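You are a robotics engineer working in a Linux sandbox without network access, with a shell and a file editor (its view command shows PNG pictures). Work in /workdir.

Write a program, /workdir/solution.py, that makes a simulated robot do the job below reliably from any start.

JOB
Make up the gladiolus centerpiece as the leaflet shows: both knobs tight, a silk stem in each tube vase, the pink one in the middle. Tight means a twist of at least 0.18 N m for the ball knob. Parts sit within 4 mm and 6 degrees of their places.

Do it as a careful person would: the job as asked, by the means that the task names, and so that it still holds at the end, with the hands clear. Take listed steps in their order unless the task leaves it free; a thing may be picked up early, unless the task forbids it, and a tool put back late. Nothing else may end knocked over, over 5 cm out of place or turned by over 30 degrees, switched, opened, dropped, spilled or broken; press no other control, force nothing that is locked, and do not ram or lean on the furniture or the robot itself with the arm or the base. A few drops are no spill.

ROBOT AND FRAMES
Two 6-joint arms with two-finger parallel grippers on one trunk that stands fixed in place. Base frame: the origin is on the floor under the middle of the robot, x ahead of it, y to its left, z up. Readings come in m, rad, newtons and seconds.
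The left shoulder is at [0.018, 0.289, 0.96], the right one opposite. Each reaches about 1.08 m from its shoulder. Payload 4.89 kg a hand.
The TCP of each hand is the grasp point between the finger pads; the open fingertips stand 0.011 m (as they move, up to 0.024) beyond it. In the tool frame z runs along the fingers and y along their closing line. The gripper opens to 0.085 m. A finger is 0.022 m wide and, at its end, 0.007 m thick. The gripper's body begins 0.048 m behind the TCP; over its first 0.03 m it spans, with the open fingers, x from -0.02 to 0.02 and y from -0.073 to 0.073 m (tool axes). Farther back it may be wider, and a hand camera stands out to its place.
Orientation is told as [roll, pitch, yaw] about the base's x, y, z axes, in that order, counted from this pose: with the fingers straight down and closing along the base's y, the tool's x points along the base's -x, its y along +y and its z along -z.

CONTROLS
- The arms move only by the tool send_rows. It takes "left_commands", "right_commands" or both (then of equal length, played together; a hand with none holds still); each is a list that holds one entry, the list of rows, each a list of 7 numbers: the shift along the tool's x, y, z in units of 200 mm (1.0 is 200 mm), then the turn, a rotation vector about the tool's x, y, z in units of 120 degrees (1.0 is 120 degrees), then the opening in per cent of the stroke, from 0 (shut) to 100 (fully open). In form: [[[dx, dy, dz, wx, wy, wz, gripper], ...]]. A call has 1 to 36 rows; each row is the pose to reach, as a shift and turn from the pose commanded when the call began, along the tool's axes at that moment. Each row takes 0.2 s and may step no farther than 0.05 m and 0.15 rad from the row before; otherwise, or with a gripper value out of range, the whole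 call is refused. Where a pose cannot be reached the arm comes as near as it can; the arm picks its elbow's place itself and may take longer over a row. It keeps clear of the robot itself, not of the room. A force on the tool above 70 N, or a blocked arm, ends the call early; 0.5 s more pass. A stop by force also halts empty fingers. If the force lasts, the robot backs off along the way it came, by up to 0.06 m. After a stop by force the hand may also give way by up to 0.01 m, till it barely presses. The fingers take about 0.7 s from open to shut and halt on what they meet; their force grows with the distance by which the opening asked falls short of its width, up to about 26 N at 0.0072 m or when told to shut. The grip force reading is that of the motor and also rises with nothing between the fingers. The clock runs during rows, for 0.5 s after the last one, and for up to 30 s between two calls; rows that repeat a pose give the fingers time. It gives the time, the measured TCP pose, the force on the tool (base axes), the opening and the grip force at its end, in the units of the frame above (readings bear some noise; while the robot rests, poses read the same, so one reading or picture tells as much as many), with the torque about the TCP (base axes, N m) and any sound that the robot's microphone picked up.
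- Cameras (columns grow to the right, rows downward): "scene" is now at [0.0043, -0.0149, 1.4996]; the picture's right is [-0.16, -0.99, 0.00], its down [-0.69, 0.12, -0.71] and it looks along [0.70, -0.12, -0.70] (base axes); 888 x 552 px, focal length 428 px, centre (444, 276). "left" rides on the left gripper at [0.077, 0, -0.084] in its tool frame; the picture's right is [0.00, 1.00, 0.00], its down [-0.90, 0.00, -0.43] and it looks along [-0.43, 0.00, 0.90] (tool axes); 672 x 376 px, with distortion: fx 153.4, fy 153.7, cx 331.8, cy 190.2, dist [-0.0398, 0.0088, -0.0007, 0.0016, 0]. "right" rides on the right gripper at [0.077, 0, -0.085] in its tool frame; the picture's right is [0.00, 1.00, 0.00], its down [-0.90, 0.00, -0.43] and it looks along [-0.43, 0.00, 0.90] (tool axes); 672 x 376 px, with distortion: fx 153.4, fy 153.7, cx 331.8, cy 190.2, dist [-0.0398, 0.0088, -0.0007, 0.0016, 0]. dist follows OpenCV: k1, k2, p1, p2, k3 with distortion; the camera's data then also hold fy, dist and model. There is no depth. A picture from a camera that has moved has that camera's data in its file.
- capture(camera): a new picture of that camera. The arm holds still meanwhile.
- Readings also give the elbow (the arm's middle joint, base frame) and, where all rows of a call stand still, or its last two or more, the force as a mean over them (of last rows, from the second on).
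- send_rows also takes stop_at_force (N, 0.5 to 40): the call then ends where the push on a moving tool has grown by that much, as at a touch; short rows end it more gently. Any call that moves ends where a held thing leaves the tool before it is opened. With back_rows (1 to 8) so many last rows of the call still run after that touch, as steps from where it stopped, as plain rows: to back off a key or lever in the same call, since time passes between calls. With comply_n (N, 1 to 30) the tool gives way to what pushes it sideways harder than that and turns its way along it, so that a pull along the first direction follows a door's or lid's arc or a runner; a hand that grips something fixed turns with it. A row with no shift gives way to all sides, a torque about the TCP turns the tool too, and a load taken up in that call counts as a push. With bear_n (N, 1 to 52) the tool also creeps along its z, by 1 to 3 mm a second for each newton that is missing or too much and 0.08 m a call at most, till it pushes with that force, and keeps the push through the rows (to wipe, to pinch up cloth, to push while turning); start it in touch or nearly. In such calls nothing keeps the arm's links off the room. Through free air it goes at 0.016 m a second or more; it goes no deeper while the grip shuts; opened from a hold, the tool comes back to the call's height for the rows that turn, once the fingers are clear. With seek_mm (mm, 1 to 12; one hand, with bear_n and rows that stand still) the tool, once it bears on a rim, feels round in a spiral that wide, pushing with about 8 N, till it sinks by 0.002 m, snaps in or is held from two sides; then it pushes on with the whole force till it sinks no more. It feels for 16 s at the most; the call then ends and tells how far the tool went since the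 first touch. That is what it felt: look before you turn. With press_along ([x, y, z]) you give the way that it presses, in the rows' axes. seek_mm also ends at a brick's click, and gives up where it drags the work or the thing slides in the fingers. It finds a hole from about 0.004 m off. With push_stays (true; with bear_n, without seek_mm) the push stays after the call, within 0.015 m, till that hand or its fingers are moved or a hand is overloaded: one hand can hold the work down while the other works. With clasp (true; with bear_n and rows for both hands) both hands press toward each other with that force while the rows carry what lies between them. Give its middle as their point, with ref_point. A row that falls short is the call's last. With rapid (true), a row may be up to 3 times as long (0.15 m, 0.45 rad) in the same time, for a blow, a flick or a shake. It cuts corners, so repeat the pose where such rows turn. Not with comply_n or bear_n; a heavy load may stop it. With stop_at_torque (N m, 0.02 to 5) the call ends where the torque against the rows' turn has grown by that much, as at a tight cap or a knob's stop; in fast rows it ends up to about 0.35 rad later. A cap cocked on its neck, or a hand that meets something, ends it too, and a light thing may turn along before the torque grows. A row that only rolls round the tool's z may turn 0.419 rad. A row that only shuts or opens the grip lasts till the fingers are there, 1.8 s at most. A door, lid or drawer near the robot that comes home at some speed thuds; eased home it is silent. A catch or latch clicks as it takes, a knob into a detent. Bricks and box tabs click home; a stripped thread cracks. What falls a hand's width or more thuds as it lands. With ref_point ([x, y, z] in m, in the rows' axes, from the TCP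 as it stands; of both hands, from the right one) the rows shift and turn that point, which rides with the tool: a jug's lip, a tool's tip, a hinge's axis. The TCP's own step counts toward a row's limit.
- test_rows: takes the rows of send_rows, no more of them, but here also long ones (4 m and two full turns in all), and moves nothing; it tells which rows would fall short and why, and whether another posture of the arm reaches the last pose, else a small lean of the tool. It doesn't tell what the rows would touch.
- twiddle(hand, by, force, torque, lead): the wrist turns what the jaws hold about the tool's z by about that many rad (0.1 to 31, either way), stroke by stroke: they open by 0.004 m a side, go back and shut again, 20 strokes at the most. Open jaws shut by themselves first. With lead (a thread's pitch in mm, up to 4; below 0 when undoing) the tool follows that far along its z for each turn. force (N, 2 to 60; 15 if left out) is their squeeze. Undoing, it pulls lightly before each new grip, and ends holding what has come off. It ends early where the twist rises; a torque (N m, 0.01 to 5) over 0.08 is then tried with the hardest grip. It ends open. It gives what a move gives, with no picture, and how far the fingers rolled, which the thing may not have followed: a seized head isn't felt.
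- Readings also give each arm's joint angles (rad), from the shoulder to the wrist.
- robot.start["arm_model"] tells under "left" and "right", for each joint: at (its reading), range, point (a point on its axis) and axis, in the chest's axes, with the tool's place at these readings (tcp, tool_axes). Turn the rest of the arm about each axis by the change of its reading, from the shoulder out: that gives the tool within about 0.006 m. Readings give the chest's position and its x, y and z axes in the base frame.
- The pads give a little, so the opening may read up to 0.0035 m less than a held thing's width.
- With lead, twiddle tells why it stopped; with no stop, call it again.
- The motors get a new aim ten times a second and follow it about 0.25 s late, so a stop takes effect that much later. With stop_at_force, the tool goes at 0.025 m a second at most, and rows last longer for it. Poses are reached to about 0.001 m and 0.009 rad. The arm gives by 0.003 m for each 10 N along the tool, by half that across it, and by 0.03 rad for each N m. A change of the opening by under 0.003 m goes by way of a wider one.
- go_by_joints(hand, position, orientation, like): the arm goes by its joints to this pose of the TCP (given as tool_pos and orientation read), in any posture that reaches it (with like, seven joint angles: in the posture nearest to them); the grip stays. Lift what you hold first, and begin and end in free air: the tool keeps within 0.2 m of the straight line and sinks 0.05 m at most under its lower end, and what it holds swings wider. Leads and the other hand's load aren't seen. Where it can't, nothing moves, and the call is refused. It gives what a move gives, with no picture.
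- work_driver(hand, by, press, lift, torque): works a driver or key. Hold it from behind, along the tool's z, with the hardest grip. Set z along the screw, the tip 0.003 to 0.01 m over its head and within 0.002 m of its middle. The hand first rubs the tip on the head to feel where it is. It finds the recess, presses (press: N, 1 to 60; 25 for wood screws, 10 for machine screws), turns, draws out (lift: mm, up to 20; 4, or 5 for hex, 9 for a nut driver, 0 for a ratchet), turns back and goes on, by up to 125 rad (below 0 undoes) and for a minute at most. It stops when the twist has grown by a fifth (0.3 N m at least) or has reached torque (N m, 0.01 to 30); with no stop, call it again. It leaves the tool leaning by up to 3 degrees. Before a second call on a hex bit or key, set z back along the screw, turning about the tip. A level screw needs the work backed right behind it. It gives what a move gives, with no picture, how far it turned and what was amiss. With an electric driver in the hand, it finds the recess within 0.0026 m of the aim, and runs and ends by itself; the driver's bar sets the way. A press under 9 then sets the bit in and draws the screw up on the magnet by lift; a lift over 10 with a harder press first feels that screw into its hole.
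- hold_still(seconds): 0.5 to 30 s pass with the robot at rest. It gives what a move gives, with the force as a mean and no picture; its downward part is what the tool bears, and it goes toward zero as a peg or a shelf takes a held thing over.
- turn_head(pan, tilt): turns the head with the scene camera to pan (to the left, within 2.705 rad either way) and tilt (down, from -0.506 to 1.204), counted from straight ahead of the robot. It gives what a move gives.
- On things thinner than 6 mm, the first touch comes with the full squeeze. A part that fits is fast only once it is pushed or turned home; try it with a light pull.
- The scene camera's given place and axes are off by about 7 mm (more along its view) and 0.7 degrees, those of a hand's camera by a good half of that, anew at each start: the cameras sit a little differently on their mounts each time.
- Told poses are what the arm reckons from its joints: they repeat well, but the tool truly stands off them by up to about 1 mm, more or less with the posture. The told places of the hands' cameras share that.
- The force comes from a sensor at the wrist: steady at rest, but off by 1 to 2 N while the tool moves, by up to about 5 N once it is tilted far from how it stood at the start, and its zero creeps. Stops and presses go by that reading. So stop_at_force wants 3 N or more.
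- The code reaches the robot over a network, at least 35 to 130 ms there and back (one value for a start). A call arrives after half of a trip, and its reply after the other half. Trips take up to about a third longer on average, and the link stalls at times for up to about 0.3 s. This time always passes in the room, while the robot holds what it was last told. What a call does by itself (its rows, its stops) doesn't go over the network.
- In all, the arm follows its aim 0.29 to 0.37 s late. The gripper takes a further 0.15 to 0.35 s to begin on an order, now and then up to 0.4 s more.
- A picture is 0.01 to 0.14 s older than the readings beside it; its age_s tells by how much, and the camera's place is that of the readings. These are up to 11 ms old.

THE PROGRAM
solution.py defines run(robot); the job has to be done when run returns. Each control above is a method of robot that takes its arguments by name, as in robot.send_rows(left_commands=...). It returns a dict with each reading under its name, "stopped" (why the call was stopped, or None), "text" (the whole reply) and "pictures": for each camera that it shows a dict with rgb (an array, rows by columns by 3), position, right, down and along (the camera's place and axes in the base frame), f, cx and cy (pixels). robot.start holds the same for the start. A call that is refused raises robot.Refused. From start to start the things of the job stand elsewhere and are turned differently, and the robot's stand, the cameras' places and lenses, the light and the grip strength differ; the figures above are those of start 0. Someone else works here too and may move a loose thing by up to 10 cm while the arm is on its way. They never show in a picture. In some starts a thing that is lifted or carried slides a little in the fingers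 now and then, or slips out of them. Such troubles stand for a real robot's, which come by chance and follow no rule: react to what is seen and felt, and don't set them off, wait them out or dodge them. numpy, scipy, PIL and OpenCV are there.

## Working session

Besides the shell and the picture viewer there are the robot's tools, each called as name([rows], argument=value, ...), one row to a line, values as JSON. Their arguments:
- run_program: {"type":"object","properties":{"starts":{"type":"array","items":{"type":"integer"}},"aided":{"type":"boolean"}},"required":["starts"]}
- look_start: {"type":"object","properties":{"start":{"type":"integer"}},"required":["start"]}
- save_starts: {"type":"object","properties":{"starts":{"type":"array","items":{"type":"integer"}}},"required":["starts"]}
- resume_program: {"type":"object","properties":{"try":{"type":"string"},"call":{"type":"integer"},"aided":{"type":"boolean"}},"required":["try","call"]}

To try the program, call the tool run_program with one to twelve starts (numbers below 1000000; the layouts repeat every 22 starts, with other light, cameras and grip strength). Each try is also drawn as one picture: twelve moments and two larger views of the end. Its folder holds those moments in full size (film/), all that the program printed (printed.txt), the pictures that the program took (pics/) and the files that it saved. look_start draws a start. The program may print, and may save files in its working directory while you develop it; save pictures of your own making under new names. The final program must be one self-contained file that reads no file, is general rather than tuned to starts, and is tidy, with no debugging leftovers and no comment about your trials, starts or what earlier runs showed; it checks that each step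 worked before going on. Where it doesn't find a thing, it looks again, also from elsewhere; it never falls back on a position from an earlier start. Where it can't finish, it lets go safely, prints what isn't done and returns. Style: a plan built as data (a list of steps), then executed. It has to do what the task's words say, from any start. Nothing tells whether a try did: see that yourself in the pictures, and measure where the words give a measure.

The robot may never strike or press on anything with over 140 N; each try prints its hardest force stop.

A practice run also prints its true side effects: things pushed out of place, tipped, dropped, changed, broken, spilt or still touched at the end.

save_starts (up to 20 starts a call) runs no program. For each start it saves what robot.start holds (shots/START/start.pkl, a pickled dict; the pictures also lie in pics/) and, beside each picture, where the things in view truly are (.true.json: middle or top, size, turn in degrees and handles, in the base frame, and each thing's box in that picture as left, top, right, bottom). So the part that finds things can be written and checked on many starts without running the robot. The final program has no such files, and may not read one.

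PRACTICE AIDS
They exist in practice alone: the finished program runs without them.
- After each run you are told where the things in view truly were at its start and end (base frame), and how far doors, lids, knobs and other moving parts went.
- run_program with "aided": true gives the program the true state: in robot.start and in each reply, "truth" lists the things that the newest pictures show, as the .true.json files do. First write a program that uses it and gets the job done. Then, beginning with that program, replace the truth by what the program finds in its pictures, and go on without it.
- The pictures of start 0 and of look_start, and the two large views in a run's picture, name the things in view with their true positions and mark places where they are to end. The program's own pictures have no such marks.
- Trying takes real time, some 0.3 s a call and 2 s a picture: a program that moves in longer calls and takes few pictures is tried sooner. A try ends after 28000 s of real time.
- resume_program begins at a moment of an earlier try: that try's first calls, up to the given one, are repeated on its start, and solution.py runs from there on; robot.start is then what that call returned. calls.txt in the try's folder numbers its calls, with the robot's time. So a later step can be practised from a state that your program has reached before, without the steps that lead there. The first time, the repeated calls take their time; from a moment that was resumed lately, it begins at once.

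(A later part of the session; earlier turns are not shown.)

```bash
cd /workdir && cat src/h_bench.py src/z_dev.py x_stress.py
```

```text
# ---------------------------------------------------------------- what is known of the bench

WORK_AREA = (0.58, -0.75), (1.16, 0.56)
BETWEEN_ARMS = (0.58, -0.55), (1.16, 0.55)
BACK_OF_BENCH = (0.92, -0.9), (1.25, 0.8)


@dataclass(eq=False)
class Thing:
    """Its pose is kept relative to its carrier, which is a hand, the stand, or none when it rests on the bench."""
    kind: Kind
    local: np.ndarray
    rest: Rest
    carrier: object = None
    pink: bool = False

    @property
    def frame(self):
        return self.local if self.carrier is None else self.carrier.frame @ self.local

    @property
    def middle(self):
        return apply(self.frame, self.kind.body.balls[:, :3].mean(0))

    @property
    def pieces(self):
        return [(self.frame @ frame, half, radius) for frame, half, radius in self.kind.body.pieces]

    def has_left(self, frame):
        """Tells whether the thing is more than a finger's thickness away from that pose."""
        box = np.vstack([apply(piece, corners(*np.outer(half, (-1, 1)))) for piece, half, _ in self.kind.body.pieces])
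        return norm(apply(self.frame, box) - apply(frame, box)).max() > 0.007

    def put(self, frame, carrier=None):
        self.local = tidy(frame if carrier is None else inverse(carrier.frame) @ frame)
        self.carrier = carrier

    def cover(self, view, margin):
        for frame, half, _ in self.pieces:
            view.hide(apply(frame, corners(*np.outer(half, (-1, 1)))), margin)


def probes(*radii):
    """Level offsets to try: none, and then rings of these radii."""
    rings = [radius * heading(np.arange(6 * k) * np.pi / (3 * k)) for k, radius in enumerate(radii, 1)]
    return np.vstack([np.zeros(3), *rings])


def sway(offset, pivot):
    """The move that offsets a load's foot: a plain shift, or a lean about a pivot at the rail's height."""
    if pivot is None:
        return pose(offset)
    return pose(pivot) @ pose(axes=turn(np.cross(offset, Z) / (RAIL_MIDDLE - BASE_TOP))) @ pose(-pivot)


def colour(views, points):
    """The log of the mean colour at these points, and how many of them show."""
    colours = np.vstack([view.sample(pixels)[view.shows(pixels)] for view in views for pixels in [view.project(points)]])
    return np.log(colours.sum(0) / max(len(colours), 1) + 4), len(colours)


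def is_pink(stem, views):
    red, green, _ = colour(views, apply(stem, corners((-0.01, 0.01), (-0.01, 0.01), np.linspace(0.175, 0.27, 12))))[0]
    return red - green > 0.25


def openness(tube, views):
    """Evidence that the top end of a tube at this pose is the open one: seen from outside, that is paler than the wall."""
    evidence = 0.0
    for view in views:
        sight = apply(inverse(tube), view.eye) - TUBE_LENGTH * Z
        across = 0.022 * heading(bearing(sight) + np.pi / 2)
        wall = axis_points(*np.linspace(0.07, 0.1, 8))
        spots = ring(0, TUBE_LENGTH, 0.005, 8)[:, :3], wall, np.vstack([wall[::2] + across, wall[::2] - across])
        (end, wall, beside), shown = zip(*(colour([view], apply(tube, points)) for points in spots))
        tint = wall - beside
        if min(shown) > 6 and 0.3 < unit(sight)[2] < 0.93 and tint @ GREEN.mix > 0.1:
            area = unit(sight)[2] * (view.focal[0] / norm(sight)) ** 2
            evidence += area * np.clip(0.75 - ((end - beside) @ GREEN.mix) / (tint @ GREEN.mix), -0.3, 0.3)
    return evidence


def righted(kind, frame, views):
    """A fallen tube's outline is the same either way round, so its ends are told apart by their look."""
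    if kind is not TUBE or frame[2, 2] > 0.99:
        return frame
    reversed_ = frame @ pose(TUBE_LENGTH * Z, turn(X * np.pi))
    return reversed_ if openness(reversed_, views) > openness(frame, views) else frame


def stalk_contrast(stem, view, solids):
    """How much darker than its sides the darkest line through a vase is, or None if too little of the vase shows."""
    shares = np.linspace(0.1, 1, 24)[:, None]
    axis = apply(stem, shares * 0.15 * Z)
    shown = view.shows(view.project(axis)) & ~solids.hides(view.eye, axis)
    if shown.sum() < 12:
        return None
    across, leans = heading(bearing(view.eye - axis[0]) + np.pi / 2), np.linspace(-0.009, 0.009, 13)
    lines = np.array([axis + (low + (high - low) * shares) * across for low in leans for high in leans])[:, shown]
    left, middle, right = (np.log(view.sample(view.project(lines + s * across))[..., 2] + 8) for s in (-0.0062, 0, 0.0062))
    return np.clip(np.minimum(left, right) - middle, -0.1, 0.7).mean(1).max()


class Bench:
    def __init__(self):
        self.things = []
        self.bare = None

    def loose(self, *kinds):
        return [thing for thing in self.things if thing.kind in kinds and thing.carrier is None]

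    def count(self, kind):
        return sum(thing.kind is kind for thing in self.things)

    def solids(self, *left_out):
        """The solids of all things but these and what is in a hand."""
        return Solids(p for t in self.things if t not in left_out and not isinstance(t.carrier, Arm) for p in t.pieces)

    def solids_around(self, thing):
        """The solids that stay where they are when this thing moves."""
        return self.solids(thing, *(other for other in self.things if other.carrier is thing))

    def fit(self, thing, views, frame=None, freedom=None, pivot=None):
        """A fit that starts from the thing's known pose or the given one; it is yet to be adjusted."""
        frame = thing.frame if frame is None else frame
        pivot = thing.rest.under(frame) if pivot is None else pivot
        return Fit(thing.kind, frame, views, freedom or thing.rest.freedom, self.solids(thing), pivot)

    def is_possible(self, thing, frame):
        """Tells whether the thing would be clear of the others at this pose, and not in mid-air."""
        balls = thing.kind.body.balls
        centres, radii = apply(frame, balls[:, :3]), balls[:, 3]
        gaps = self.solids_around(thing).distance(centres)
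        is_low = centres[:, 2].max() < TABLE + 0.1 if thing.kind is STEM else (centres[:, 2] - radii).min() < TABLE + 0.008
        return (is_low or (gaps - radii).min() < 0.008) and np.mean(gaps < 0.5 * radii) < 0.25

    def seated(self, rest, frame):
        """A tube that stands within the holder stands on its floor."""
        raised = shifted(frame, HOLDER_FLOOR * Z)
        in_holder = any(Solids(holder.pieces).distance(raised[:3, 3]) < 0.001 for holder in self.loose(HOLDER))
        return raised if rest is TUBE.rests[0] and in_holder else frame

    def best_place(self, thing, search, rests, to_beat):
        """Where the search shows the thing best, other things' places left aside: (likeness, pose, rest)."""
        best = 0.0, None, None
        for rest in rests:
            freedom = rest.freedom | (rest.play if len(search.views) > 2 else {})
            spots = (spot for spot in search.candidates(rest) if search.scores(rest, spot) + 0.1 > to_beat)
            guesses = ([frame for frame in spot @ rest.poses if self.is_possible(thing, frame)] for spot in spots)
            for frames in itertools.islice(filter(None, guesses), 4):
                fit = clearest(adjust([self.fit(thing, search.views, self.seated(rest, frame), freedom, rest.under(frame))])
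                               for frame in frames)
                likeness = fit.agreement * search.scores(rest, rest.under(fit.frame)).item()
                if likeness > to_beat and self.is_possible(thing, fit.frame):
                    best, to_beat = (likeness, righted(thing.kind, fit.frame, search.views), rest), 1.1 * likeness
            if best[0] > 2 * thing.kind.enough:
                break
        return best

    def locate(self, thing, search, enough=None):
        """Updates the thing's pose if the search shows it anywhere. Tells whether it does."""
        kind, enough = thing.kind, enough or thing.kind.enough
        best = self.best_place(thing, search, kind.rests, enough)
        if best[0] < 0.5:
            perches = [rest for rest in kind.perches if len(search.views) > 2 or rest is thing.rest]
            best = max(best, self.best_place(thing, search, perches, max(enough, 1.25 * best[0])), key=lambda found: found[0])
        _, frame, rest = best
        if frame is None:
            return False
        is_reversed = kind in (BASE, STAND) and frame[:3, 0] @ thing.frame[:3, 0] < 0
        thing.put(frame @ spun(np.pi * is_reversed))
        thing.rest = rest
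        return True

    def discover(self, kind, count, search, enough=None):
        """Adds things of this kind till so many are known or no more show."""
        while self.count(kind) < count:
            thing = Thing(kind, pose(), kind.rests[0])
            if not self.locate(thing, search, enough):
                return
            thing.pink = kind is STEM and is_pink(thing.frame, search.views)
            self.things.append(thing)

    def confirm(self, thing, views, just_seen=False):
        """Refines the thing's pose, unless the newest of the pictures shows that it is no longer there.

        The pose of a thing that was just seen well is not changed for a picture that shows little of it.
        """
        newest = refit(self.fit(thing, views[-1:]))
        share = newest.looked_for / len(thing.kind.outline(np.ones(3)))
        if (just_seen or len(views) > 1) and share < 0.3:
            return share < 0.1 or newest.agreement > 0.3
        if newest.agreement < thing.kind.sure:
            return False
        thing.put(righted(thing.kind, adjust([self.fit(thing, views, newest.frame)], (3, 2, 1.5)).frame, views))
        return True

    def shows_seated(self, part, views):
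        """Tells whether the pictures show the part at its seat on the stand, or None if they show too little of the seat.

        Several pictures also tell if it stands too high there, or if a tube leans in the rail's hole; it then gets that pose.
        """
        if part.kind is STEM:
            opaque = self.solids(*(thing for thing in self.things if thing.kind in (STEM, TUBE)))
            contrasts = [c for view in views if (c := stalk_contrast(part.frame, view, opaque)) is not None]
            return bool(np.median(contrasts) > 0.19) if contrasts else None
        several = len(views) > 1
        frames = [shifted(part.frame, rise * Z) for rise in ((0, 0.006, 0.014) if several else (0,))]
        play, hole = {0: 0.002, 1: 0.002, 2: 0.002}, pose(apply(part.carrier.frame, (*part.local[:2, 3], RAIL_MIDDLE)))
        if several and part.kind is TUBE:
            frames += [sway(offset, hole[:3, 3]) @ frames[-1] for offset in probes(0.006)[1:]]
            play |= {3: 0.02, 4: 0.02}
        fit = clearest(refit(self.fit(part, views, frame, play, hole)) for frame in frames)
        if fit.looked_for < 10:
            return None
        if several and (fit.frame - part.frame)[2, 3] > 0.003:
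            part.put(fit.frame, part.carrier)
        return bool(fit.agreement > (0.37 if several else 0.33))

    def map_bare_top(self, view):
        """Notes how far each spot is from the bench's edge and from whatever else lies there besides the parts."""
        pixels = view.project(level_grid(*WORK_AREA))
        colours = cv2.GaussianBlur(np.log(view.sample(pixels) + 8), (0, 0), 1)
        smooth = np.hypot(*np.gradient(colours, axis=(0, 1))).max(-1) < 0.05
        in_picture = view.shows(pixels)
        for thing in self.loose(BASE, STAND, RAIL, HOLDER, KNOB, TUBE):
            thing.cover(view, 4)
        patches, _ = ndimage.label(in_picture & (smooth | ~view.shows(pixels)))
        view.free[:] = 1
        top = ndimage.binary_closing(patches == np.bincount(patches[patches > 0]).argmax(), np.ones((5, 5)))
        self.bare = CELL * ndimage.distance_transform_edt(top)

    def room(self, thing, frames):
        """How far the thing would be from all others, and from the edge, at each of these poses on the bench."""
        balls = thing.kind.body.balls
        centres = carried(frames, balls[:, :3])
        cells = np.moveaxis((centres[..., :2] - WORK_AREA[0]) / CELL, -1, 0)
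        bare = ndimage.map_coordinates(self.bare, cells, order=1) + 0.005
        return (np.minimum(self.solids_around(thing).distance(centres), bare) - balls[:, 3]).min(-1)




# ================= development hooks
import pickle, time as _time
def _t(job=None): return '%6.1f'%_L[0].readings['time']
_L=[None]
def _p(f): return '(%.4f %.4f %.4f %s)'%(*f[:3,3],'y%.1f'%np.degrees(yaw_of(f)) if f[2,2]>.95 else 'b%.0f t%.2f'%(np.degrees(bearing(f[:3,2])),f[2,2]))
def _wrap(cls,name,after=None,before=None):
    old=getattr(cls,name)
    def new(self,*a,**k):
        if before: before(self,*a,**k)
        r=old(self,*a,**k)
        if after: after(self,r,*a,**k)
        return r
    setattr(cls,name,new)
_n=[0]; _pics=[0]; _S=[]; _J=[None]
def _ri(t):
    R=[*t.kind.rests,*t.kind.perches]; return R.index(t.rest) if t.rest in R else 0
def _call(s,r,control,**k):
    _L[0]=s; _n[0]+=1
    if control=='capture':
        _pics[0]+=1; j=_J[0]
        _S.append(dict(cam=k['camera'],call=_n[0],camera={a.side:a.camera for a in j.arms},pic={a:b for a,b in r['pictures'][k['camera']].items() if a!='rgb'},read={a:b for a,b in s.readings.items() if a not in('pictures','arm_model','text','truth')},
            mounts=[m.copy() for m in (j.arms[0].mount,j.arms[1].mount,j.head_mount)],things=[(t.kind.name,t.frame,getattr(t.carrier,'side',None) or (t.carrier and 'stand'),t.pink,_ri(t)) for t in j.bench.things]))
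        pickle.dump(dict(S=_S,bare=j.bench.bare.astype(np.float16) if j.bench.bare is not None else None),open('states.pkl','wb'))
    for ln in r['text'].split('\n'):
        if 'sound' in ln.lower() or 'heard' in ln: print(_t(),'  SOUND',ln[:150])
    if 'bear_n' in k: print(_t(),'  bear',r['stopped'],r.get('left_tool_pos'),r.get('right_tool_pos'),r.get('left_force'),r.get('right_force'))
    if control=='twiddle': print(_t(),'  twiddle',r.get('fingers rolled'),r['stopped'],r[k['hand']+'_tool_pos'],r[k['hand']+'_force'])
    elif r['stopped'] and ('as much as was asked' not in r['stopped'] or k.get('stop_at_force')==15) or 'out of reach' in r['text']: print(_t(),'  !! call',_n[0],(r['stopped'] or r['text'])[:110],r.get('left_tool_pos'),r.get('right_tool_pos'))
_wrap(Link,'call',_call)
_adj=adjust; _last=[]
def adjust(fits,*a,**k):
    r=_adj(fits,*a,**k)
    if len(fits)>1: print('   joint',[(f.kind.name,round(float(f.agreement),2)) for f in fits])
    return r
_rf=refit
def refit(*a,**k):
    r=_rf(*a,**k); _last.append(r); return r
_sc=stalk_contrast
def stalk_contrast(*a):
    r=_sc(*a); print('    stalk',r and round(float(r),2)); return r
def _b(s,thing,*a,**k): _last.clear(); s._was=thing.frame
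_wrap(Bench,'confirm',lambda s,r,t,v,**k:print(_t(),'  confirm p%d'%_pics[0],t.kind.name,r,'a%.2f n%d'%(_last[0].agreement,_last[0].looked_for),'d%.1f'%(1000*displacement(s._was,t.frame)),_p(t.frame)),_b)
_wrap(Bench,'best_place',lambda s,r,t,S,R,tb:R and print('   best',t.kind.name,'%.2f'%r[0],(_p(r[1]),[*t.kind.rests,*t.kind.perches].index(r[2])) if r[1] is not None else None,'PINK'*int(t.kind is STEM and r[1] is not None and is_pink(r[1],S.views))))
def _s0(s,arm,**k): arm._h=arm.hold
def _s1(s,r,arm,**k):
    d=inverse(arm.first_hold)@arm.load.local
    print(_t(),'  in hand p%d'%_pics[0],'a%.2f n%d'%(_last[-1].agreement,_last[-1].looked_for),np.round(d[:3,3]*1000,1),np.round(turn_vector(d)*1000),'JUMP'*(arm._h is not arm.hold))
_wrap(Job,'sight',_s1,_s0)
_wrap(Bench,'shows_seated',lambda s,r,p,v,**k:print(_t(),'  in place p%d'%_pics[0],p.kind.name,r,*['a%.2f n%d %s'%(f.agreement,f.looked_for,np.round((f.frame-s._was)[:3,3]*1000)) for f in _last]),_b)
_rfo=Job.reach_for
def _reach(s,choose):
    def ch():
        c=choose()
        if c.arm is not None: print(_t(),' DRAG' if c.is_drag else ' take',c.thing.kind.name,c.arm.side,'c%.1f p%.2f x%.3f r%.2f'%(c.cost,np.arctan2(c.grip[0,2],-c.grip[2,2]),c.grip[0,3],c.grip[2,1]),_p(c.thing.frame),'->',c.place and _p(c.place.frame),'cpu %.0f'%_time.process_time())
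        return c
    return _rfo(s,ch)
Job.reach_for=_reach
_wrap(Arm,'grip',lambda arm,r,o:o==0 and print(_t(),'  gripped w%.4f'%arm.width,arm.read('grip_force'),arm.force,'call',_n[0]))
_wrap(Job,'lower',lambda s,r,arm,h,f:print(_t(),'  lower to %.3f:'%h,r,'%.4f'%s.height(arm.load),arm.force))
_wrap(Job,'calibrate_head',lambda s,r,*a:print('   mounts',*[np.round(m*1000,1) for m in (s.arms[0].mount,s.arms[1].mount,s.head_mount)]))
_wrap(Job,'drag',lambda s,r,c:print(_t(),'  dragged',_p(c.arm.frame),'call',_n[0]))
_co=carry_out
def carry_out(job,title,*a):
    _L[0]=job.link; _J[0]=job; print(_t(),'STEP',title,'call',_n[0],'cpu %.0f'%_time.process_time())
    return _co(job,title,*a)
_mv=Arm.move
def _move(s,*w,**k):
    tw=len(w)==1 and abs(displacement(s.aim,w[0])-.13*.04)<1e-6
    r=_mv(s,*w,**k)
    if tw: print(' %.2f/%.0f'%(s.read('wrist_torque')[2],s.force[2]),end='')
    return r
Arm.move=_move

import builtins as _bi
_log=open('log.txt','w')
_pr=_bi.print
def print(*a,**k):
    _pr(*a,**k,file=_log,flush=True)
    t=' '.join(map(str,a))
    if not t.startswith(' ') and not t[:1].isdigit() and not t.startswith('-'): _pr(*a,**k)

_run=run
def run(robot):
    import traceback
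    try: _run(robot)
    except Exception: print('CRASH',traceback.format_exc()[-900:]); raise
    finally: print('end t%.0f cpu %.0f calls %d pics %d'%(_L[0].readings['time'],_time.process_time(),_n[0],_pics[0]))

# ---- dev only: forced drops
_R=[None]; _todo={}; _due=[None]
_send=Arm.send
def _drop(arm):
    t=arm.load; print(_t(),' FORCED DROP',t.kind.name,np.round(t.middle,3),'call',_n[0]); _todo[t.kind]-=1; _due[0]=None
    arm.load=None; _send(arm,[arm.aim]*3,min(.085,arm.width+.008)); _send(arm,[arm.aim]*2,0.0)
    raise Failed(f'the {t.kind.name} was dropped on purpose')
def _ssend(arm,frames,opening=None,**o):
    if arm.load is not None and _due[0] is not None and arm.load.middle[2]-TABLE>0.04:
        k=int((_due[0]-arm.link.readings['time'])/.2)
        if k<len(frames):
            if k>0: _send(arm,frames[:k],opening,**o)
            if arm.load is not None: _drop(arm)
    return _send(arm,frames,opening,**o)
Arm.send=_ssend
def _took(s,arm,carry):
    k=carry.thing.kind; _due[0]=None
    if _todo.get(k,0)>0 and not (k is RAIL and _todo[k]==1): _due[0]=s.link.readings['time']+_R[0].uniform(3,15)
_wrap(Job,'take',_took)
_ci=Job.close_in
def _close(s,arm,goal):
    if arm.load is not None and arm.load.kind is RAIL and _todo[RAIL]==1 and norm((goal-s.stand.frame)[:2,3])<.1:
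        r=_R[0]; d=s.stand.frame[:3,:3]@(r.uniform(-.02,.02),r.choice([-1,1])*r.uniform(.004,.035),r.uniform(0,.02))
        arm.move(shifted(arm.aim,d)@spun(r.normal(0,.08))); _drop(arm)
    return _ci(s,arm,goal)
Job.close_in=_close
def run(robot):
    import traceback
    _R[0]=np.random.default_rng(int(np.asarray(robot.start['pictures']['scene']['rgb'],int).sum()))
    _todo.update({RAIL:1+int(_R[0].random()<.3),KNOB:2,TUBE:2})
    job=Job(robot); _L[0]=job.link; _J[0]=job
    try:
        for step in [PLAN[0],PLAN[1],PLAN[2],PLAN[6],PLAN[7]]:
            title,action,*args=step; print(_t(),'STEP',title,'call',_n[0]); ok=False; missing=0
            for attempt in range(10):
                try:
                    if attempt and action is not Job.find_parts: job.recover(attempt)
                    action(job,*args); ok=True; break
                except (Failed,ValueError) as e:
                    print(f'{title}: {e}'); missing+='no such' in str(e) or 'no hand' in str(e)
                    if missing>1: break
            if not ok:
                print('GAVE UP',title)
                if action is Job.mount_rail: break
        job.give_up(); job.filling=None; print('all found at the end:',job.survey())
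    except Exception: print('CRASH',traceback.format_exc()[-700:])
    print('end t%.0f cpu %.0f calls %d pics %d'%(_L[0].readings['time'],_time.process_time(),_n[0],_pics[0]))
```

```bash
cd /workdir && cat src/i_plan.py
```

```text
# ---------------------------------------------------------------- ways to hold the parts

@dataclass
class Handling:
    """How a kind of part is held. Grips are tool poses in its frame, each with a cost; each may be spun about its z."""
    grips: np.ndarray
    costs: np.ndarray
    spins: np.ndarray
    opening: float
    width: float

    def grasps(self, frame):
        return frame @ self.spins @ self.grips[:, None]

    def only(self, *numbers):
        return replace(self, grips=self.grips[list(numbers)], costs=self.costs[list(numbers)])


def reaching(point, axes, depth, width):
    """The tool pose in which the fingertips reach so far past the point."""
    return pose(point + (depth - fingertip(width)) * axes[:, 2], axes)


def round_handling(height, grips, opening, width):
    """Grips as (pitch, depth) on the point at this height on the part's axis."""
    poses = [reaching(height * Z, tool_axes(0, pitch), depth, width) for pitch, depth in grips]
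    spins = [spun(angle) for angle in np.radians(range(0, 360, 15))]
    return Handling(np.array(poses), 0.05 * np.arange(len(poses)), np.array(spins), opening, width)


def board_handling(bottom, offsets):
    """Grips across a board that bring the lowest corner of the fingertips nearly down to this height."""
    grips, costs = [], []
    for x, pitch, roll in itertools.product(offsets, np.arange(-0.3, 0.91, 0.15), (0, 0.05, -0.05, 0.1, -0.1)):
        tips = (x + 0.008 * np.sin(pitch), 0, bottom + 0.002 + 0.011 * abs(np.sin(pitch)) + 0.033 * abs(roll))
        grips.append(reaching(tips, tool_axes(0, pitch, roll), 0, RAIL_WIDTH))
        costs.append(20 * abs(x) + 20 * abs(roll) + abs(pitch))
    return Handling(np.array(grips), np.array(costs), np.array([spun(0), spun(np.pi)]), 0.06, RAIL_WIDTH)


def fallen_handling(kind, frame):
    """Grips from above on a knob or a tube that lies at this pose; the fingertips nearly touch what it lies on."""
    usual = HANDLING[kind]
    heights = (KNOB_CENTRE,) if kind is KNOB else TUBE_LENGTH - np.array([0.015, 0.04, 0.07, 0.125])
    skews = (0, 0.45, -0.45) if kind is KNOB and frame[2, 2] > -0.2 else (0,)
    grips, costs = [], []
    for height, skew, yaw, pitch in itertools.product(heights, skews, (0, np.pi), np.arange(-0.75, 0.91, 0.15)):
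        depth = (usual.width / 2 - 0.0014 - 0.011 * abs(np.sin(pitch))) / np.cos(pitch)
        axes = tool_axes(bearing(frame[:3, 2]) + yaw + skew, pitch)
        grips.append(inverse(frame) @ reaching(apply(frame, height * Z), axes, depth, usual.width))
        costs.append(abs(skew) + (0.011 - depth) / 0.005)
    return replace(usual, grips=np.array(grips), costs=np.array(costs), spins=pose()[None])


LIFT = 0.04
GRIP_PLAY = {0: 0.003, 1: 0.0007, 2: 0.003, 3: 0.008, 4: 0.03, 5: 0.008}
HANDLING = {
    RAIL: board_handling(0, (0, 0.035, -0.035, 0.07, -0.07)),
    STAND: board_handling(COLLAR_TOP - 0.004, (0, 0.035, -0.035)),
    KNOB: round_handling(KNOB_CENTRE, [(0, 0.017), (0, 0.013), (0.3, 0.015), (0.6, 0.013), (0.9, 0.013)], 0.042, 0.025),
    TUBE: round_handling(TUBE_LENGTH - 0.012, [(pitch, 0.018) for pitch in (0, 0.2, 0.4, 0.6, 0.8, 1.0)], 0.044, 0.0243),
    STEM: round_handling(0.135, [(pitch, 0.016) for pitch in (1.27, 1.42, 1.57)], 0.03, 0.0074),
}
SEATING = HANDLING | {KNOB: HANDLING[KNOB].only(0), TUBE: HANDLING[TUBE].only(0, 1, 2, 3, 4)}
TURNING = HANDLING[KNOB].only(1)
# How a part is put down on the bench: ready to be taken to its seat, or as a stage in standing it up.
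READY = {RAIL: RAIL.rests[0], KNOB: KNOB.rests[0], TUBE: TUBE.rests[0], STEM: STEM.rests[1]}
FALLEN = {KNOB: KNOB.rests[1], TUBE: TUBE.rests[1]}
# How far the fingertips draw a part that cannot be grasped as it lies; a round one rolls half that far.
DRAGS = {RAIL: 0.05, KNOB: 0.025, TUBE: 0.028}
LAST_RESORT = 60


# ---------------------------------------------------------------- choosing grasps and paths

def dread(margin, scale):
    """A cost that rises as a margin runs out."""
    return np.where(margin > 0, np.exp(-np.maximum(margin, 0) / scale), np.inf)


def brink(frames):
    """How much a part held at these poses would risk falling off the front of the bench."""
    return np.clip((BENCH_FRONT + 0.14 - frames[..., 0, 3]) / 0.1, 0, 3)


def backed(frame, distance):
    """The tool pose drawn back along the fingers."""
    return frame @ pose(-distance * Z)


def within_reach(arm, frame):
    """The pose, drawn toward the shoulder as far as it has to be."""
    inward = unit((arm.root - frame[:3, 3]) * (1, 1, 0))
    frames = np.array([shifted(frame, distance * inward) for distance in np.arange(0, 0.3, 0.005)])
    return frames[np.argmax(arm.posture(frames)[0] > 0.004)]


def margins(arm, frames, balls, solids):
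    """For tool poses: the arm's slack, the gap to the solids, and the height of the lowest point over the bench."""
    slack, _, links = arm.posture(frames)
    centres = np.concatenate([carried(frames, balls[:, :3]), links], -2)
    radii = np.r_[balls[:, 3], np.full(links.shape[-2], LINK_RADIUS)]
    gap = np.zeros(slack.shape)
    gap[slack > 0] = (solids.distance(centres[slack > 0]) - radii).min(-1)
    return slack, gap, (centres[..., 2] - radii).min(-1) - TABLE


def obliqueness(grasps):
    """The cost of slanting fingers, and of a slanting closing line."""
    return 1.5 * (1 + grasps[..., 2, 2]) + 12 * abs(grasps[..., 2, 1])


def awkwardness(arm, grasps, rise, opening, solids):
    """The cost of working at each grasp, with the way in along the fingers and the way straight up."""
    frames = np.array([backed(grasps, distance) for distance in (0, 0.03, 0.06)]
                      + [pose(share * rise * Z) @ grasps for share in (0.5, 1)])
    slack, gap, height = (values.min(0) for values in margins(arm, frames, hand_balls(opening), solids))
    _, roll, links = arm.posture(grasps)
    wrist_height = links[..., 2].min(-1) - LINK_RADIUS - TABLE
    return (2 * dread(slack, 0.012) + 4 * dread(gap, 0.008) + dread(height + 0.001, 0.0001)
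            + 2 * dread(wrist_height, 0.04) + 0.06 * roll ** 2)


def askew(grasps, frame):
    """The cost of looking at the stand end-on from these tool poses, when frame's x runs along it."""
    return 0.6 * (1 - abs(grasps[..., :3, 1] @ frame[:3, 0]))


@dataclass
class Place:
    """Where a part is to go: its pose there, how it rests if that is on the bench, how far above it starts, and what takes it."""
    frame: np.ndarray
    rest: Rest = None
    rise: float = 0.05
    into: Thing = None


@dataclass
class Carry:
    """A way to take a thing to a place: the arm, and the grip with the spin in which it is picked up or dragged."""
    cost: float
    thing: Thing
    arm: Arm = None
    grip: np.ndarray = None
    spin: np.ndarray = None
    place: Place = None
    is_drag: bool = False

    @property
    def grasp(self):
        return self.thing.frame @ self.spin @ self.grip

    @property
    def opening(self):
        return 0.0 if self.is_drag else HANDLING[self.thing.kind].opening


def cheapest(ways):
    return min(ways, key=lambda way: way.cost)


def is_fallen(kind, frame):
    return kind in FALLEN and frame[2, 2] < 0.95


def spot_at(rest, x, y):
    return Place(rest.at(x, y) @ rest.poses[0], rest)


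class Planner:
    def __init__(self, arms, bench):
        self.arms, self.bench = arms, bench

    def direct(self, thing, frame, place):
        """The best way for one arm to take the thing from this pose to the place."""
        kind, here, there = thing.kind, self.bench.solids(thing), self.bench.solids(thing, place.into)
        if place.rest is None:
            handling = SEATING[kind]
        else:
            handling = fallen_handling(kind, frame) if is_fallen(kind, frame) else HANDLING[kind]
        picks, ways = handling.grasps(frame), [Carry(np.inf, thing)]
        for arm in self.arms:
            costs = handling.costs[:, None] + obliqueness(picks) + awkwardness(arm, picks, LIFT, handling.opening, here)
            usable = np.isfinite(costs.min(1))
            if usable.any():
                puts = place.frame @ HANDLING[kind].spins @ handling.grips[usable, None]
                costs[usable] += awkwardness(arm, puts, place.rise, handling.opening, there).min(1, keepdims=True)
                grip, spin = np.unravel_index(costs.argmin(), costs.shape)
                ways.append(Carry(costs.min(), thing, arm, handling.grips[grip], handling.spins[spin], place))
        return cheapest(ways)

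    def regrip(self, part, handling):
        """The best way to take hold of a part that is on the stand."""
        grasps, solids = handling.grasps(part.frame), self.bench.solids(part)
        costs = handling.costs[:, None] + obliqueness(grasps) + askew(grasps, part.carrier.frame)
        costs = costs + [awkwardness(arm, grasps, 0.02, handling.opening, solids) for arm in self.arms]
        arm, grip, spin = np.unravel_index(costs.argmin(), costs.shape)
        return Carry(costs.min(), part, self.arms[arm], handling.grips[grip], handling.spins[spin])

    def free_spots(self, thing, rest, count=16):
        """Roomy places on the bench between the arms, none of them close to another."""
        xs, ys = np.arange(0.6, 0.95, 0.015), np.arange(-0.5, 0.3, 0.015)
        frames = np.array([rest.at(x, y, yaw) for x in xs for y in ys for yaw in rest.yaws[::5]]) @ rest.poses[0]
        room = self.bench.room(thing, frames)
        farthest = np.max([norm((frames[:, :3, 3] - arm.root)[:, :2]) for arm in self.arms], 0)
        costs = 4 * dread(room, 0.02) + np.exp((farthest - 0.92) / 0.1) + 0.5 * brink(frames) * (thing.kind in FALLEN)
        spots = []
        for number in np.argsort(costs):
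            frame = frames[number]
            if len(spots) < count and room[number] > 0.012 and all(displacement(frame, s.frame) > 0.04 for s in spots):
                spots.append(Place(frame, rest))
        return spots

    def onward(self, thing, spot, place):
        """The cost of getting the thing from a spot on the bench to the place, standing it up on the way if it lies."""
        if spot.rest is READY[thing.kind]:
            return self.direct(thing, spot.frame, place).cost
        upright = spot_at(READY[thing.kind], *spot.rest.under(spot.frame)[:2, 3])
        return self.direct(thing, spot.frame, upright).cost + 2 + self.onward(thing, upright, place)

    def carry(self, thing, place):
        """The way to the place, or else to a spot from where the thing can be taken there, or at least a stage further."""
        best, kind = self.direct(thing, thing.frame, place), thing.kind
        for rest, bearable in [(READY[kind], 6)] + [(FALLEN.get(kind), 14)] * int(is_fallen(kind, thing.frame)):
            for spot in self.free_spots(thing, rest) if best.cost > bearable else ():
                first = self.direct(thing, thing.frame, spot)
                first.cost += 2 + 4 * dread(self.bench.room(thing, spot.frame), 0.01)
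                first.cost += (brink(spot.frame) + 2 * norm((spot.frame - thing.frame)[:3, 3])) * (kind in FALLEN)
                if first.cost < best.cost:
                    first.cost += min(self.onward(thing, spot, place), bearable + 14)
                    best = cheapest([best, first])
        return best

    def drag(self, thing):
        """The way to draw a fallen thing toward the open, rather sideways, with the shut fingertips pressed on its top."""
        kind, solids, balls = thing.kind, self.bench.solids(thing), thing.kind.body.balls
        tops = apply(thing.frame, balls[:, :3]) + balls[:, 3:] * Z
        unsuited = 30 * norm(tops - thing.middle) - 150 * (tops[:, 2] - tops[:, 2].max()) * (kind is RAIL)
        ways = [Carry(np.inf, thing)]
        for angle in np.radians(range(0, 360, 30)):
            toward = bearing(thing.frame[:3, 0 if kind is RAIL else 2]) + angle
            stroke = DRAGS[kind] * heading(toward)
            room = self.bench.room(thing, np.array([shifted(thing.frame, share * stroke) for share in (0, 0.5, 1, 2, 4)]))
            if room[1:3].min() < min(room[0] - 0.003, 0.01):
                continue
            presses = np.array([[reaching(top - 0.006 * heading(toward), tool_axes(yaw, pitch), 0, 0) for top in tops]
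                                for yaw in (toward, toward + np.pi) for pitch in np.arange(-0.6, 0.91, 0.3)])
            for arm in self.arms:
                costs = sum(awkwardness(arm, pose(shift) @ presses, 0, 0, solids) for shift in (0 * Z, stroke))
                costs += obliqueness(presses) + unsuited + 2 * abs(np.cos(angle)) + 10 * np.exp(-room[2:] / 0.03).mean()
                grip = inverse(thing.frame) @ presses.reshape(-1, 4, 4)[costs.argmin()]
                ways.append(Carry(LAST_RESORT + costs.min(), thing, arm, grip, pose(), Place(shifted(thing.frame, stroke)), True))
        return cheapest(ways)

    def aim_at(self, arm, place):
        """The cost of bringing the arm's load to the place, and the spin there that suits the arm best."""
        handling, solids = HANDLING[arm.load.kind], self.bench.solids(place.into)
        grasps = place.frame @ handling.spins @ inverse(arm.load.local)
        costs = awkwardness(arm, grasps, place.rise, handling.opening, solids)
        costs += askew(grasps, place.frame) if place.rest is None else obliqueness(grasps)
        return costs.min(), handling.spins[costs.argmin()]

    def upright_cost(self, arm, stands, solids):
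        """The cost of turning knobs on both posts of the stand at each of these poses."""
        tops = carried(stands, corners(POSTS, (0,), (RAIL_TOP + KNOB_CENTRE + 0.01,)))
        frames = np.tile(pose(axes=TOOL_DOWN), tops.shape[:-1] + (1, 1))
        frames[..., :3, 3] = tops + 0.04 * Z
        return (2 * dread(arm.posture(frames)[0], 0.012) + 4 * dread(solids.distance(tops - 0.015 * Z) - 0.037, 0.008)).max(-1)

    def is_handy(self, stand):
        return min(self.upright_cost(arm, stand.frame, self.bench.solids_around(stand)) for arm in self.arms) < 1.2

    def slide(self, stand):
        """The way to slide the stand to where an upright hand reaches both posts."""
        solids, handling = self.bench.solids_around(stand), HANDLING[STAND]
        moves = corners(np.arange(-0.2, 0.03, 0.01), np.arange(-0.1, 0.11, 0.02), np.linspace(-0.8, 0.8, 11))
        goals = np.array([shifted(stand.frame, (x, y, 0)) @ spun(yaw) for x, y, yaw in moves])
        costs = np.min([self.upright_cost(arm, goals, solids) for arm in self.arms], 0)
        costs += 0.4 * norm(moves / (0.05, 0.05, 0.5)) ** 1.5 + 3 * dread(self.bench.room(stand, goals) - 0.002, 0.012)
        least_room = min(0.008, 0.7 * self.bench.room(stand, stand.frame))
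        for goal in goals[np.argsort(costs)][:np.isfinite(costs).sum()]:
            if self.bench.room(stand, blend(stand.frame, goal, 10)).min() < least_room:
                continue
            grasps = np.array([handling.grasps(frame) for frame in (stand.frame, goal)])
            rated = handling.costs[:, None] + [awkwardness(arm, grasps, LIFT, handling.opening, solids).sum(0) for arm in self.arms]
            arm, grip, spin = np.unravel_index(rated.argmin(), rated.shape)
            if np.isfinite(rated.min()):
                return Carry(rated.min(), stand, self.arms[arm], handling.grips[grip], handling.spins[spin], Place(goal))
        return Carry(np.inf, stand)

    def lookout(self, arm, view, hover, thing):
        """A pose near hover from which the hand's camera looks down on much of the thing, past the fingers and their load."""
        shifts = [distance * heading(angle) + up * Z for distance in (0, 0.05, 0.1, 0.15, 0.2)
                  for angle in np.arange(8) * np.pi / 4 for up in (-0.12, -0.06, 0, 0.04)]
        slant = np.arctan2(norm(hover[:2, 2]), -hover[2, 2])
        tilts = [hover @ pose(axes=turn(Y * angle)) for angle in np.arange(0, slant + 0.01, 0.4)]
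        frames = np.array([shifted(tilted, shift) for tilted in tilts for shift in shifts])
        slack, gap, height = margins(arm, frames, arm.balls, self.bench.solids())
        costs = dread(slack, 0.005) + dread(gap, 0.012) + dread(height, 0.02) + 1.5 * norm((frames - hover)[:, :3, 3])
        costs += 0.5 * np.maximum(brink(frames) - brink(hover), 0)
        points, others = apply(thing.frame, thing.kind.outline(Z)[::4, :3]), self.bench.solids(thing)
        for number in np.flatnonzero(costs < 1):
            as_now = view.tool @ inverse(frames[number])
            eye = apply(inverse(as_now), view.eye)
            shown = view.shows(view.project(apply(as_now, points))) & ~others.hides(eye, points)
            costs[number] -= 1.5 * np.mean(shown * np.minimum(1, 0.22 * (eye - points)[:, 2] / norm(eye - points) ** 2))
        return frames[costs.argmin()]

    def side_view(self, part):
        """An arm, and a pose for it beside the stand, from which its camera looks across at a part on the stand."""
        spots = corners((0.04,), np.outer((0.13, 0.16, 0.19, 0.23), (-1, 1)).ravel(), (0.19, 0.23, 0.28))
        under = part.carrier.frame @ pose(part.local[0, 3] * X)
        frames = np.array([under @ spun(yaw) @ pose(spot, TOOL_DOWN) for yaw in (0, np.pi) for spot in spots])
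        costs = 8 * norm((frames - under)[:, :3, 3])
        costs = costs + [awkwardness(arm, frames, 0, 0.03, self.bench.solids()) + norm((frames - arm.frame)[:, :3, 3])
                         for arm in self.arms]
        arm, number = np.unravel_index(costs.argmin(), costs.shape)
        return self.arms[arm], frames[number]

    def is_clear(self, arm, frame):
        return min(margins(arm, frame[None], arm.balls, self.bench.solids())) > 0

    def route(self, arm, goal):
        """Waypoints to the goal: out and up from where the hand is, across, and in."""
        solids, balls, is_laden = self.bench.solids(), arm.balls, arm.load is not None

        def cost(*waypoints):
            frames = trace(waypoints, 0.02, 0.1)
            slack, gap, height = margins(arm, frames, balls, solids)
            perils = 0.5 * dread(gap, 0.012) + 0.3 * dread(height, 0.015) + 0.05 * dread(slack, 0.005)
            return (0.02 + 0.03 * (height < TUBE_LENGTH + 0.03) + 0.03 * brink(frames) * is_laden + perils).sum()

        def ways_out(frame):
            inward = unit((arm.root - frame[:3, 3]) * (1, 1, 0))
            backs = (0, 0.07, 0.14, 0.24) + (-0.07,) * is_laden
            shifts = [up * Z + back * inward for up in (0, 0.05, 0.1, 0.15, 0.22) for back in backs]
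            ends = [shifted(frame, shift) for shift in shifts] + [backed(frame, 0.1), backed(frame, 0.2)]
            return [(cost(frame, end), end) for end in ends]

        def across(first, last):
            if abs(arm.posture(first)[1] - arm.posture(last)[1]) < 2.5:
                return [[]]
            halfway = blend(first, last, 2)[0]
            return [[], [halfway @ spun(np.pi)], [pose(halfway[:3, 3], spun(np.pi)[:3, :3] @ halfway[:3, :3])]]

        options = [(a + b + norm((last - first)[:3, 3]), a + b, first, last)
                   for (a, first), (b, last) in itertools.product(ways_out(arm.aim), ways_out(goal))]
        best, waypoints = np.inf, None
        for at_least, ends, first, last in sorted(options, key=lambda option: option[0]):
            if at_least >= best:
                break
            for between in across(first, last):
                if (total := ends + cost(first, *between, last)) < best:
                    best, waypoints = total, [first, *between, last, goal]
        if waypoints is None:
            raise Failed(f'the {arm.side} hand has no clear way')
        return waypoints
```

```bash
cd /workdir && sed -n 105,175p runs/036_start108/log.txt | cut -c1-200
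```

```text
 660.0   in place p58 knob True a0.69 n73 [-0.  0.  0.] a0.60 n79 [-2. -1.  2.] a0.22 n85 [ 0. -0. 14.]
 660.0 STEP stand a tube vase in the far hole call 172
 660.0  take tube vase right c1.4 p0.00 x0.000 r0.00 (0.6484 0.0717 0.7400 y0.0) -> (0.8292 -0.1462 0.7515 y114.2) cpu 84
 665.5   confirm p59 tube vase True a0.75 n101 d0.9 (0.6483 0.0726 0.7400 y0.0)
 671.5   confirm p60 tube vase True a0.84 n120 d1.2 (0.6472 0.0720 0.7400 y0.0)
 676.6   gripped w0.0240 39.1 [-0.6 -1.1 -0.4] call 179
 679.9   in hand p61 a0.79 n66 [ 2.1  0.3 -1.4] [  1. -10.   0.] 
 686.8   in hand p62 a0.76 n67 [1.2 0.3 0.3] [  1. -12.   0.] 
 686.8   confirm p62 stand True a0.85 n181 d0.2 (0.8005 -0.0824 0.7394 y114.2)
 690.5   in hand p63 a0.52 n69 [-4.6 -0.7 -0.2] [-3. 26. -0.] 
 690.5   confirm p63 stand True a0.85 n154 d0.1 (0.8006 -0.0824 0.7394 y114.2)
 691.9  FORCED DROP tube vase [ 0.827 -0.145  0.949] call 186
stand a tube vase in the far hole: the tube vase was dropped on purpose
   best stand 0.61 ('(0.8004 -0.0824 0.7399 y114.3)', 0) 
 745.4   in place p72 tube vase True a0.52 n463 [ 1.  1. 11.] a0.54 n460 [ 1.  1. 12.] a0.58 n458 [ 1.  1. 13.] a0.64 n442 [ 6.  1. 13.] a0.62 n442 [ 5.  3. 13.] a0.55 n457 [ 0.  2. 13.] a0.55 n463 [-
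   best tube holder 0.81 ('(0.8604 0.1945 0.7399 y0.0)', 0) 
   best tube vase 0.64 ('(0.6449 0.3080 0.7400 y0.0)', 0) 
   best tube vase 0.59 ('(0.9585 -0.0897 0.7400 y0.0)', 0) 
   best stem 0.88 ('(0.6242 -0.3595 0.7771 b-2 t0.00)', 0) 
   best stem 0.81 ('(0.6227 -0.4353 0.7770 b-1 t0.00)', 0) 
   best stem 0.80 ('(0.6213 -0.5102 0.7772 b-1 t0.00)', 0) PINK
   best knob 0.00 None 
   best knob 0.00 None 
 745.4  take tube vase right c1.4 p0.00 x0.000 r0.00 (0.8354 -0.1448 0.7651 y114.2) -> None cpu 114
 779.4   confirm p73 stand True a0.80 n171 d0.5 (0.8007 -0.0827 0.7398 y114.2)
 788.1   confirm p74 stand True a0.84 n154 d0.3 (0.8005 -0.0825 0.7398 y114.2)
 793.3   gripped w0.0240 38.7 [-0.6 -1.   0.6] call 217
 794.6   lower to 0.031: False 0.0311 [-1.  -0.8 -0.1]
 797.2   lower to 0.031: False 0.0309 [-0.7 -0.6 -0.2]
 800.2   lower to 0.008: True 0.0173 [-0.3 -0.4  0.9]
 800.2  FORCED DROP tube vase [ 0.83  -0.146  0.83 ] call 222
stand a tube vase in the far hole: the tube vase was dropped on purpose
   best stand 0.00 None 
stand a tube vase in the far hole: the base is not in sight
   best stand 0.28 ('(0.8411 -0.1444 0.7401 y150.3)', 0) 
 907.3   in place p92 tube vase False a0.13 n338 [ 0. -0.  1.] a0.15 n333 [-1. -0.  8.] a0.22 n394 [-1.  0. 15.] a0.15 n364 [ 7.  0. 15.] a0.23 n398 [ 0.  3. 15.] a0.26 n377 [-2.  4. 16.] a0.24 n395 [
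   best tube holder 0.82 ('(0.8603 0.1947 0.7398 y0.0)', 0) 
   best tube vase 0.70 ('(0.9584 -0.0901 0.7400 y0.0)', 0) 
   best tube vase 0.64 ('(0.6450 0.3080 0.7400 y0.0)', 0) 
   best tube vase 0.00 None 
   best tube vase 0.00 None 
   best stem 0.82 ('(0.6262 -0.4425 0.7771 b-2 t0.00)', 0) 
   best stem 0.77 ('(0.6227 -0.5163 0.7771 b-3 t0.00)', 0) PINK
   best stem 0.67 ('(0.6324 -0.3952 0.7852 b3 t-0.04)', 1) 
   best knob 0.41 ('(0.8670 -0.0927 0.7481 b42 t0.24)', 1) 
   best knob 0.00 None 
 907.3  take tube vase right c1.6 p0.40 x-0.002 r0.00 (0.6450 0.3080 0.7400 y0.0) -> (0.9019 -0.1792 0.7521 y150.3) cpu 147
 944.4   SOUND heard: crash
 944.4   confirm p93 tube vase True a0.62 n101 d2.6 (0.6456 0.3106 0.7400 y0.0)
 953.1   confirm p94 tube vase False a0.53 n121 d0.0 (0.6456 0.3106 0.7400 y0.0)
   best tube vase 0.54 ('(0.6437 0.3080 0.7400 y0.0)', 0) 
 958.1   gripped w0.0248 38.9 [-1.6 -0.7  0.5] call 273
 961.4   in hand p95 a0.80 n79 [ 3.3  0.1 -0.8] [ 0. -7. -0.] 
 969.6   in hand p96 a0.74 n79 [ 3.   0.1 -0.3] [-0. -8. -0.] 
 969.6   confirm p96 stand True a0.82 n189 d0.5 (0.8415 -0.1445 0.7401 y150.3)
 973.1   in hand p97 a0.66 n78 [ 3.1  0.1 -0.4] [-0. -7. -0.] 
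 973.1   confirm p97 stand True a0.77 n160 d0.3 (0.8417 -0.1446 0.7400 y150.4)
 983.3   lower to 0.096: False 0.0961 [-1.7 -0.6 -0.2]
 983.3   in hand p98 a0.71 n54 [ 2.  -0.1  0.1] [-1. -6.  0.] 
 983.3   confirm p98 stand True a0.77 n153 d0.2 (0.8417 -0.1447 0.7399 y150.4)
 993.0   lower to 0.031: False 0.0313 [-1.4 -1.  -0.6]
 996.2   lower to 0.008: True 0.0125 [-1.4 -0.9  1.3]
1006.2   confirm p100 stand True a0.83 n138 d0.2 (0.8417 -0.1447 0.7399 y150.3)
1006.2   in place p100 tube vase True a0.47 n145 [-1.  1. -1.] a0.22 n149 [0. 1. 7.] a0.29 n155 [ 1.  1. 14.] a0.26 n177 [ 5.  2. 15.] a0.24 n153 [ 4.  6. 14.] a0.28 n178 [-3.  6. 14.] a0.29 n181 [-7.
1006.2 STEP stand a tube vase in the middle hole call 298
1006.2  take tube vase right c1.7 p0.40 x-0.002 r0.00 (0.9584 -0.0901 0.7400 y0.0) -> (0.8417 -0.1447 0.7519 y150.3) cpu 149
1010.6   confirm p101 tube vase True a0.73 n102 d0.4 (0.9586 -0.0898 0.7400 y0.0)
1019.3   confirm p102 tube vase True a0.69 n119 d0.4 (0.9586 -0.0893 0.7400 y0.0)
1024.2   gripped w0.0248 39.1 [-1.8 -1.   0.4] call 307
1027.5   in hand p103 a0.84 n79 [ 1.8  0.  -0.6] [-0. -1. -0.] 
1031.7   in hand p104 a0.79 n79 [ 2.   0.1 -0.7] [ 0. -5. -0.] 
```

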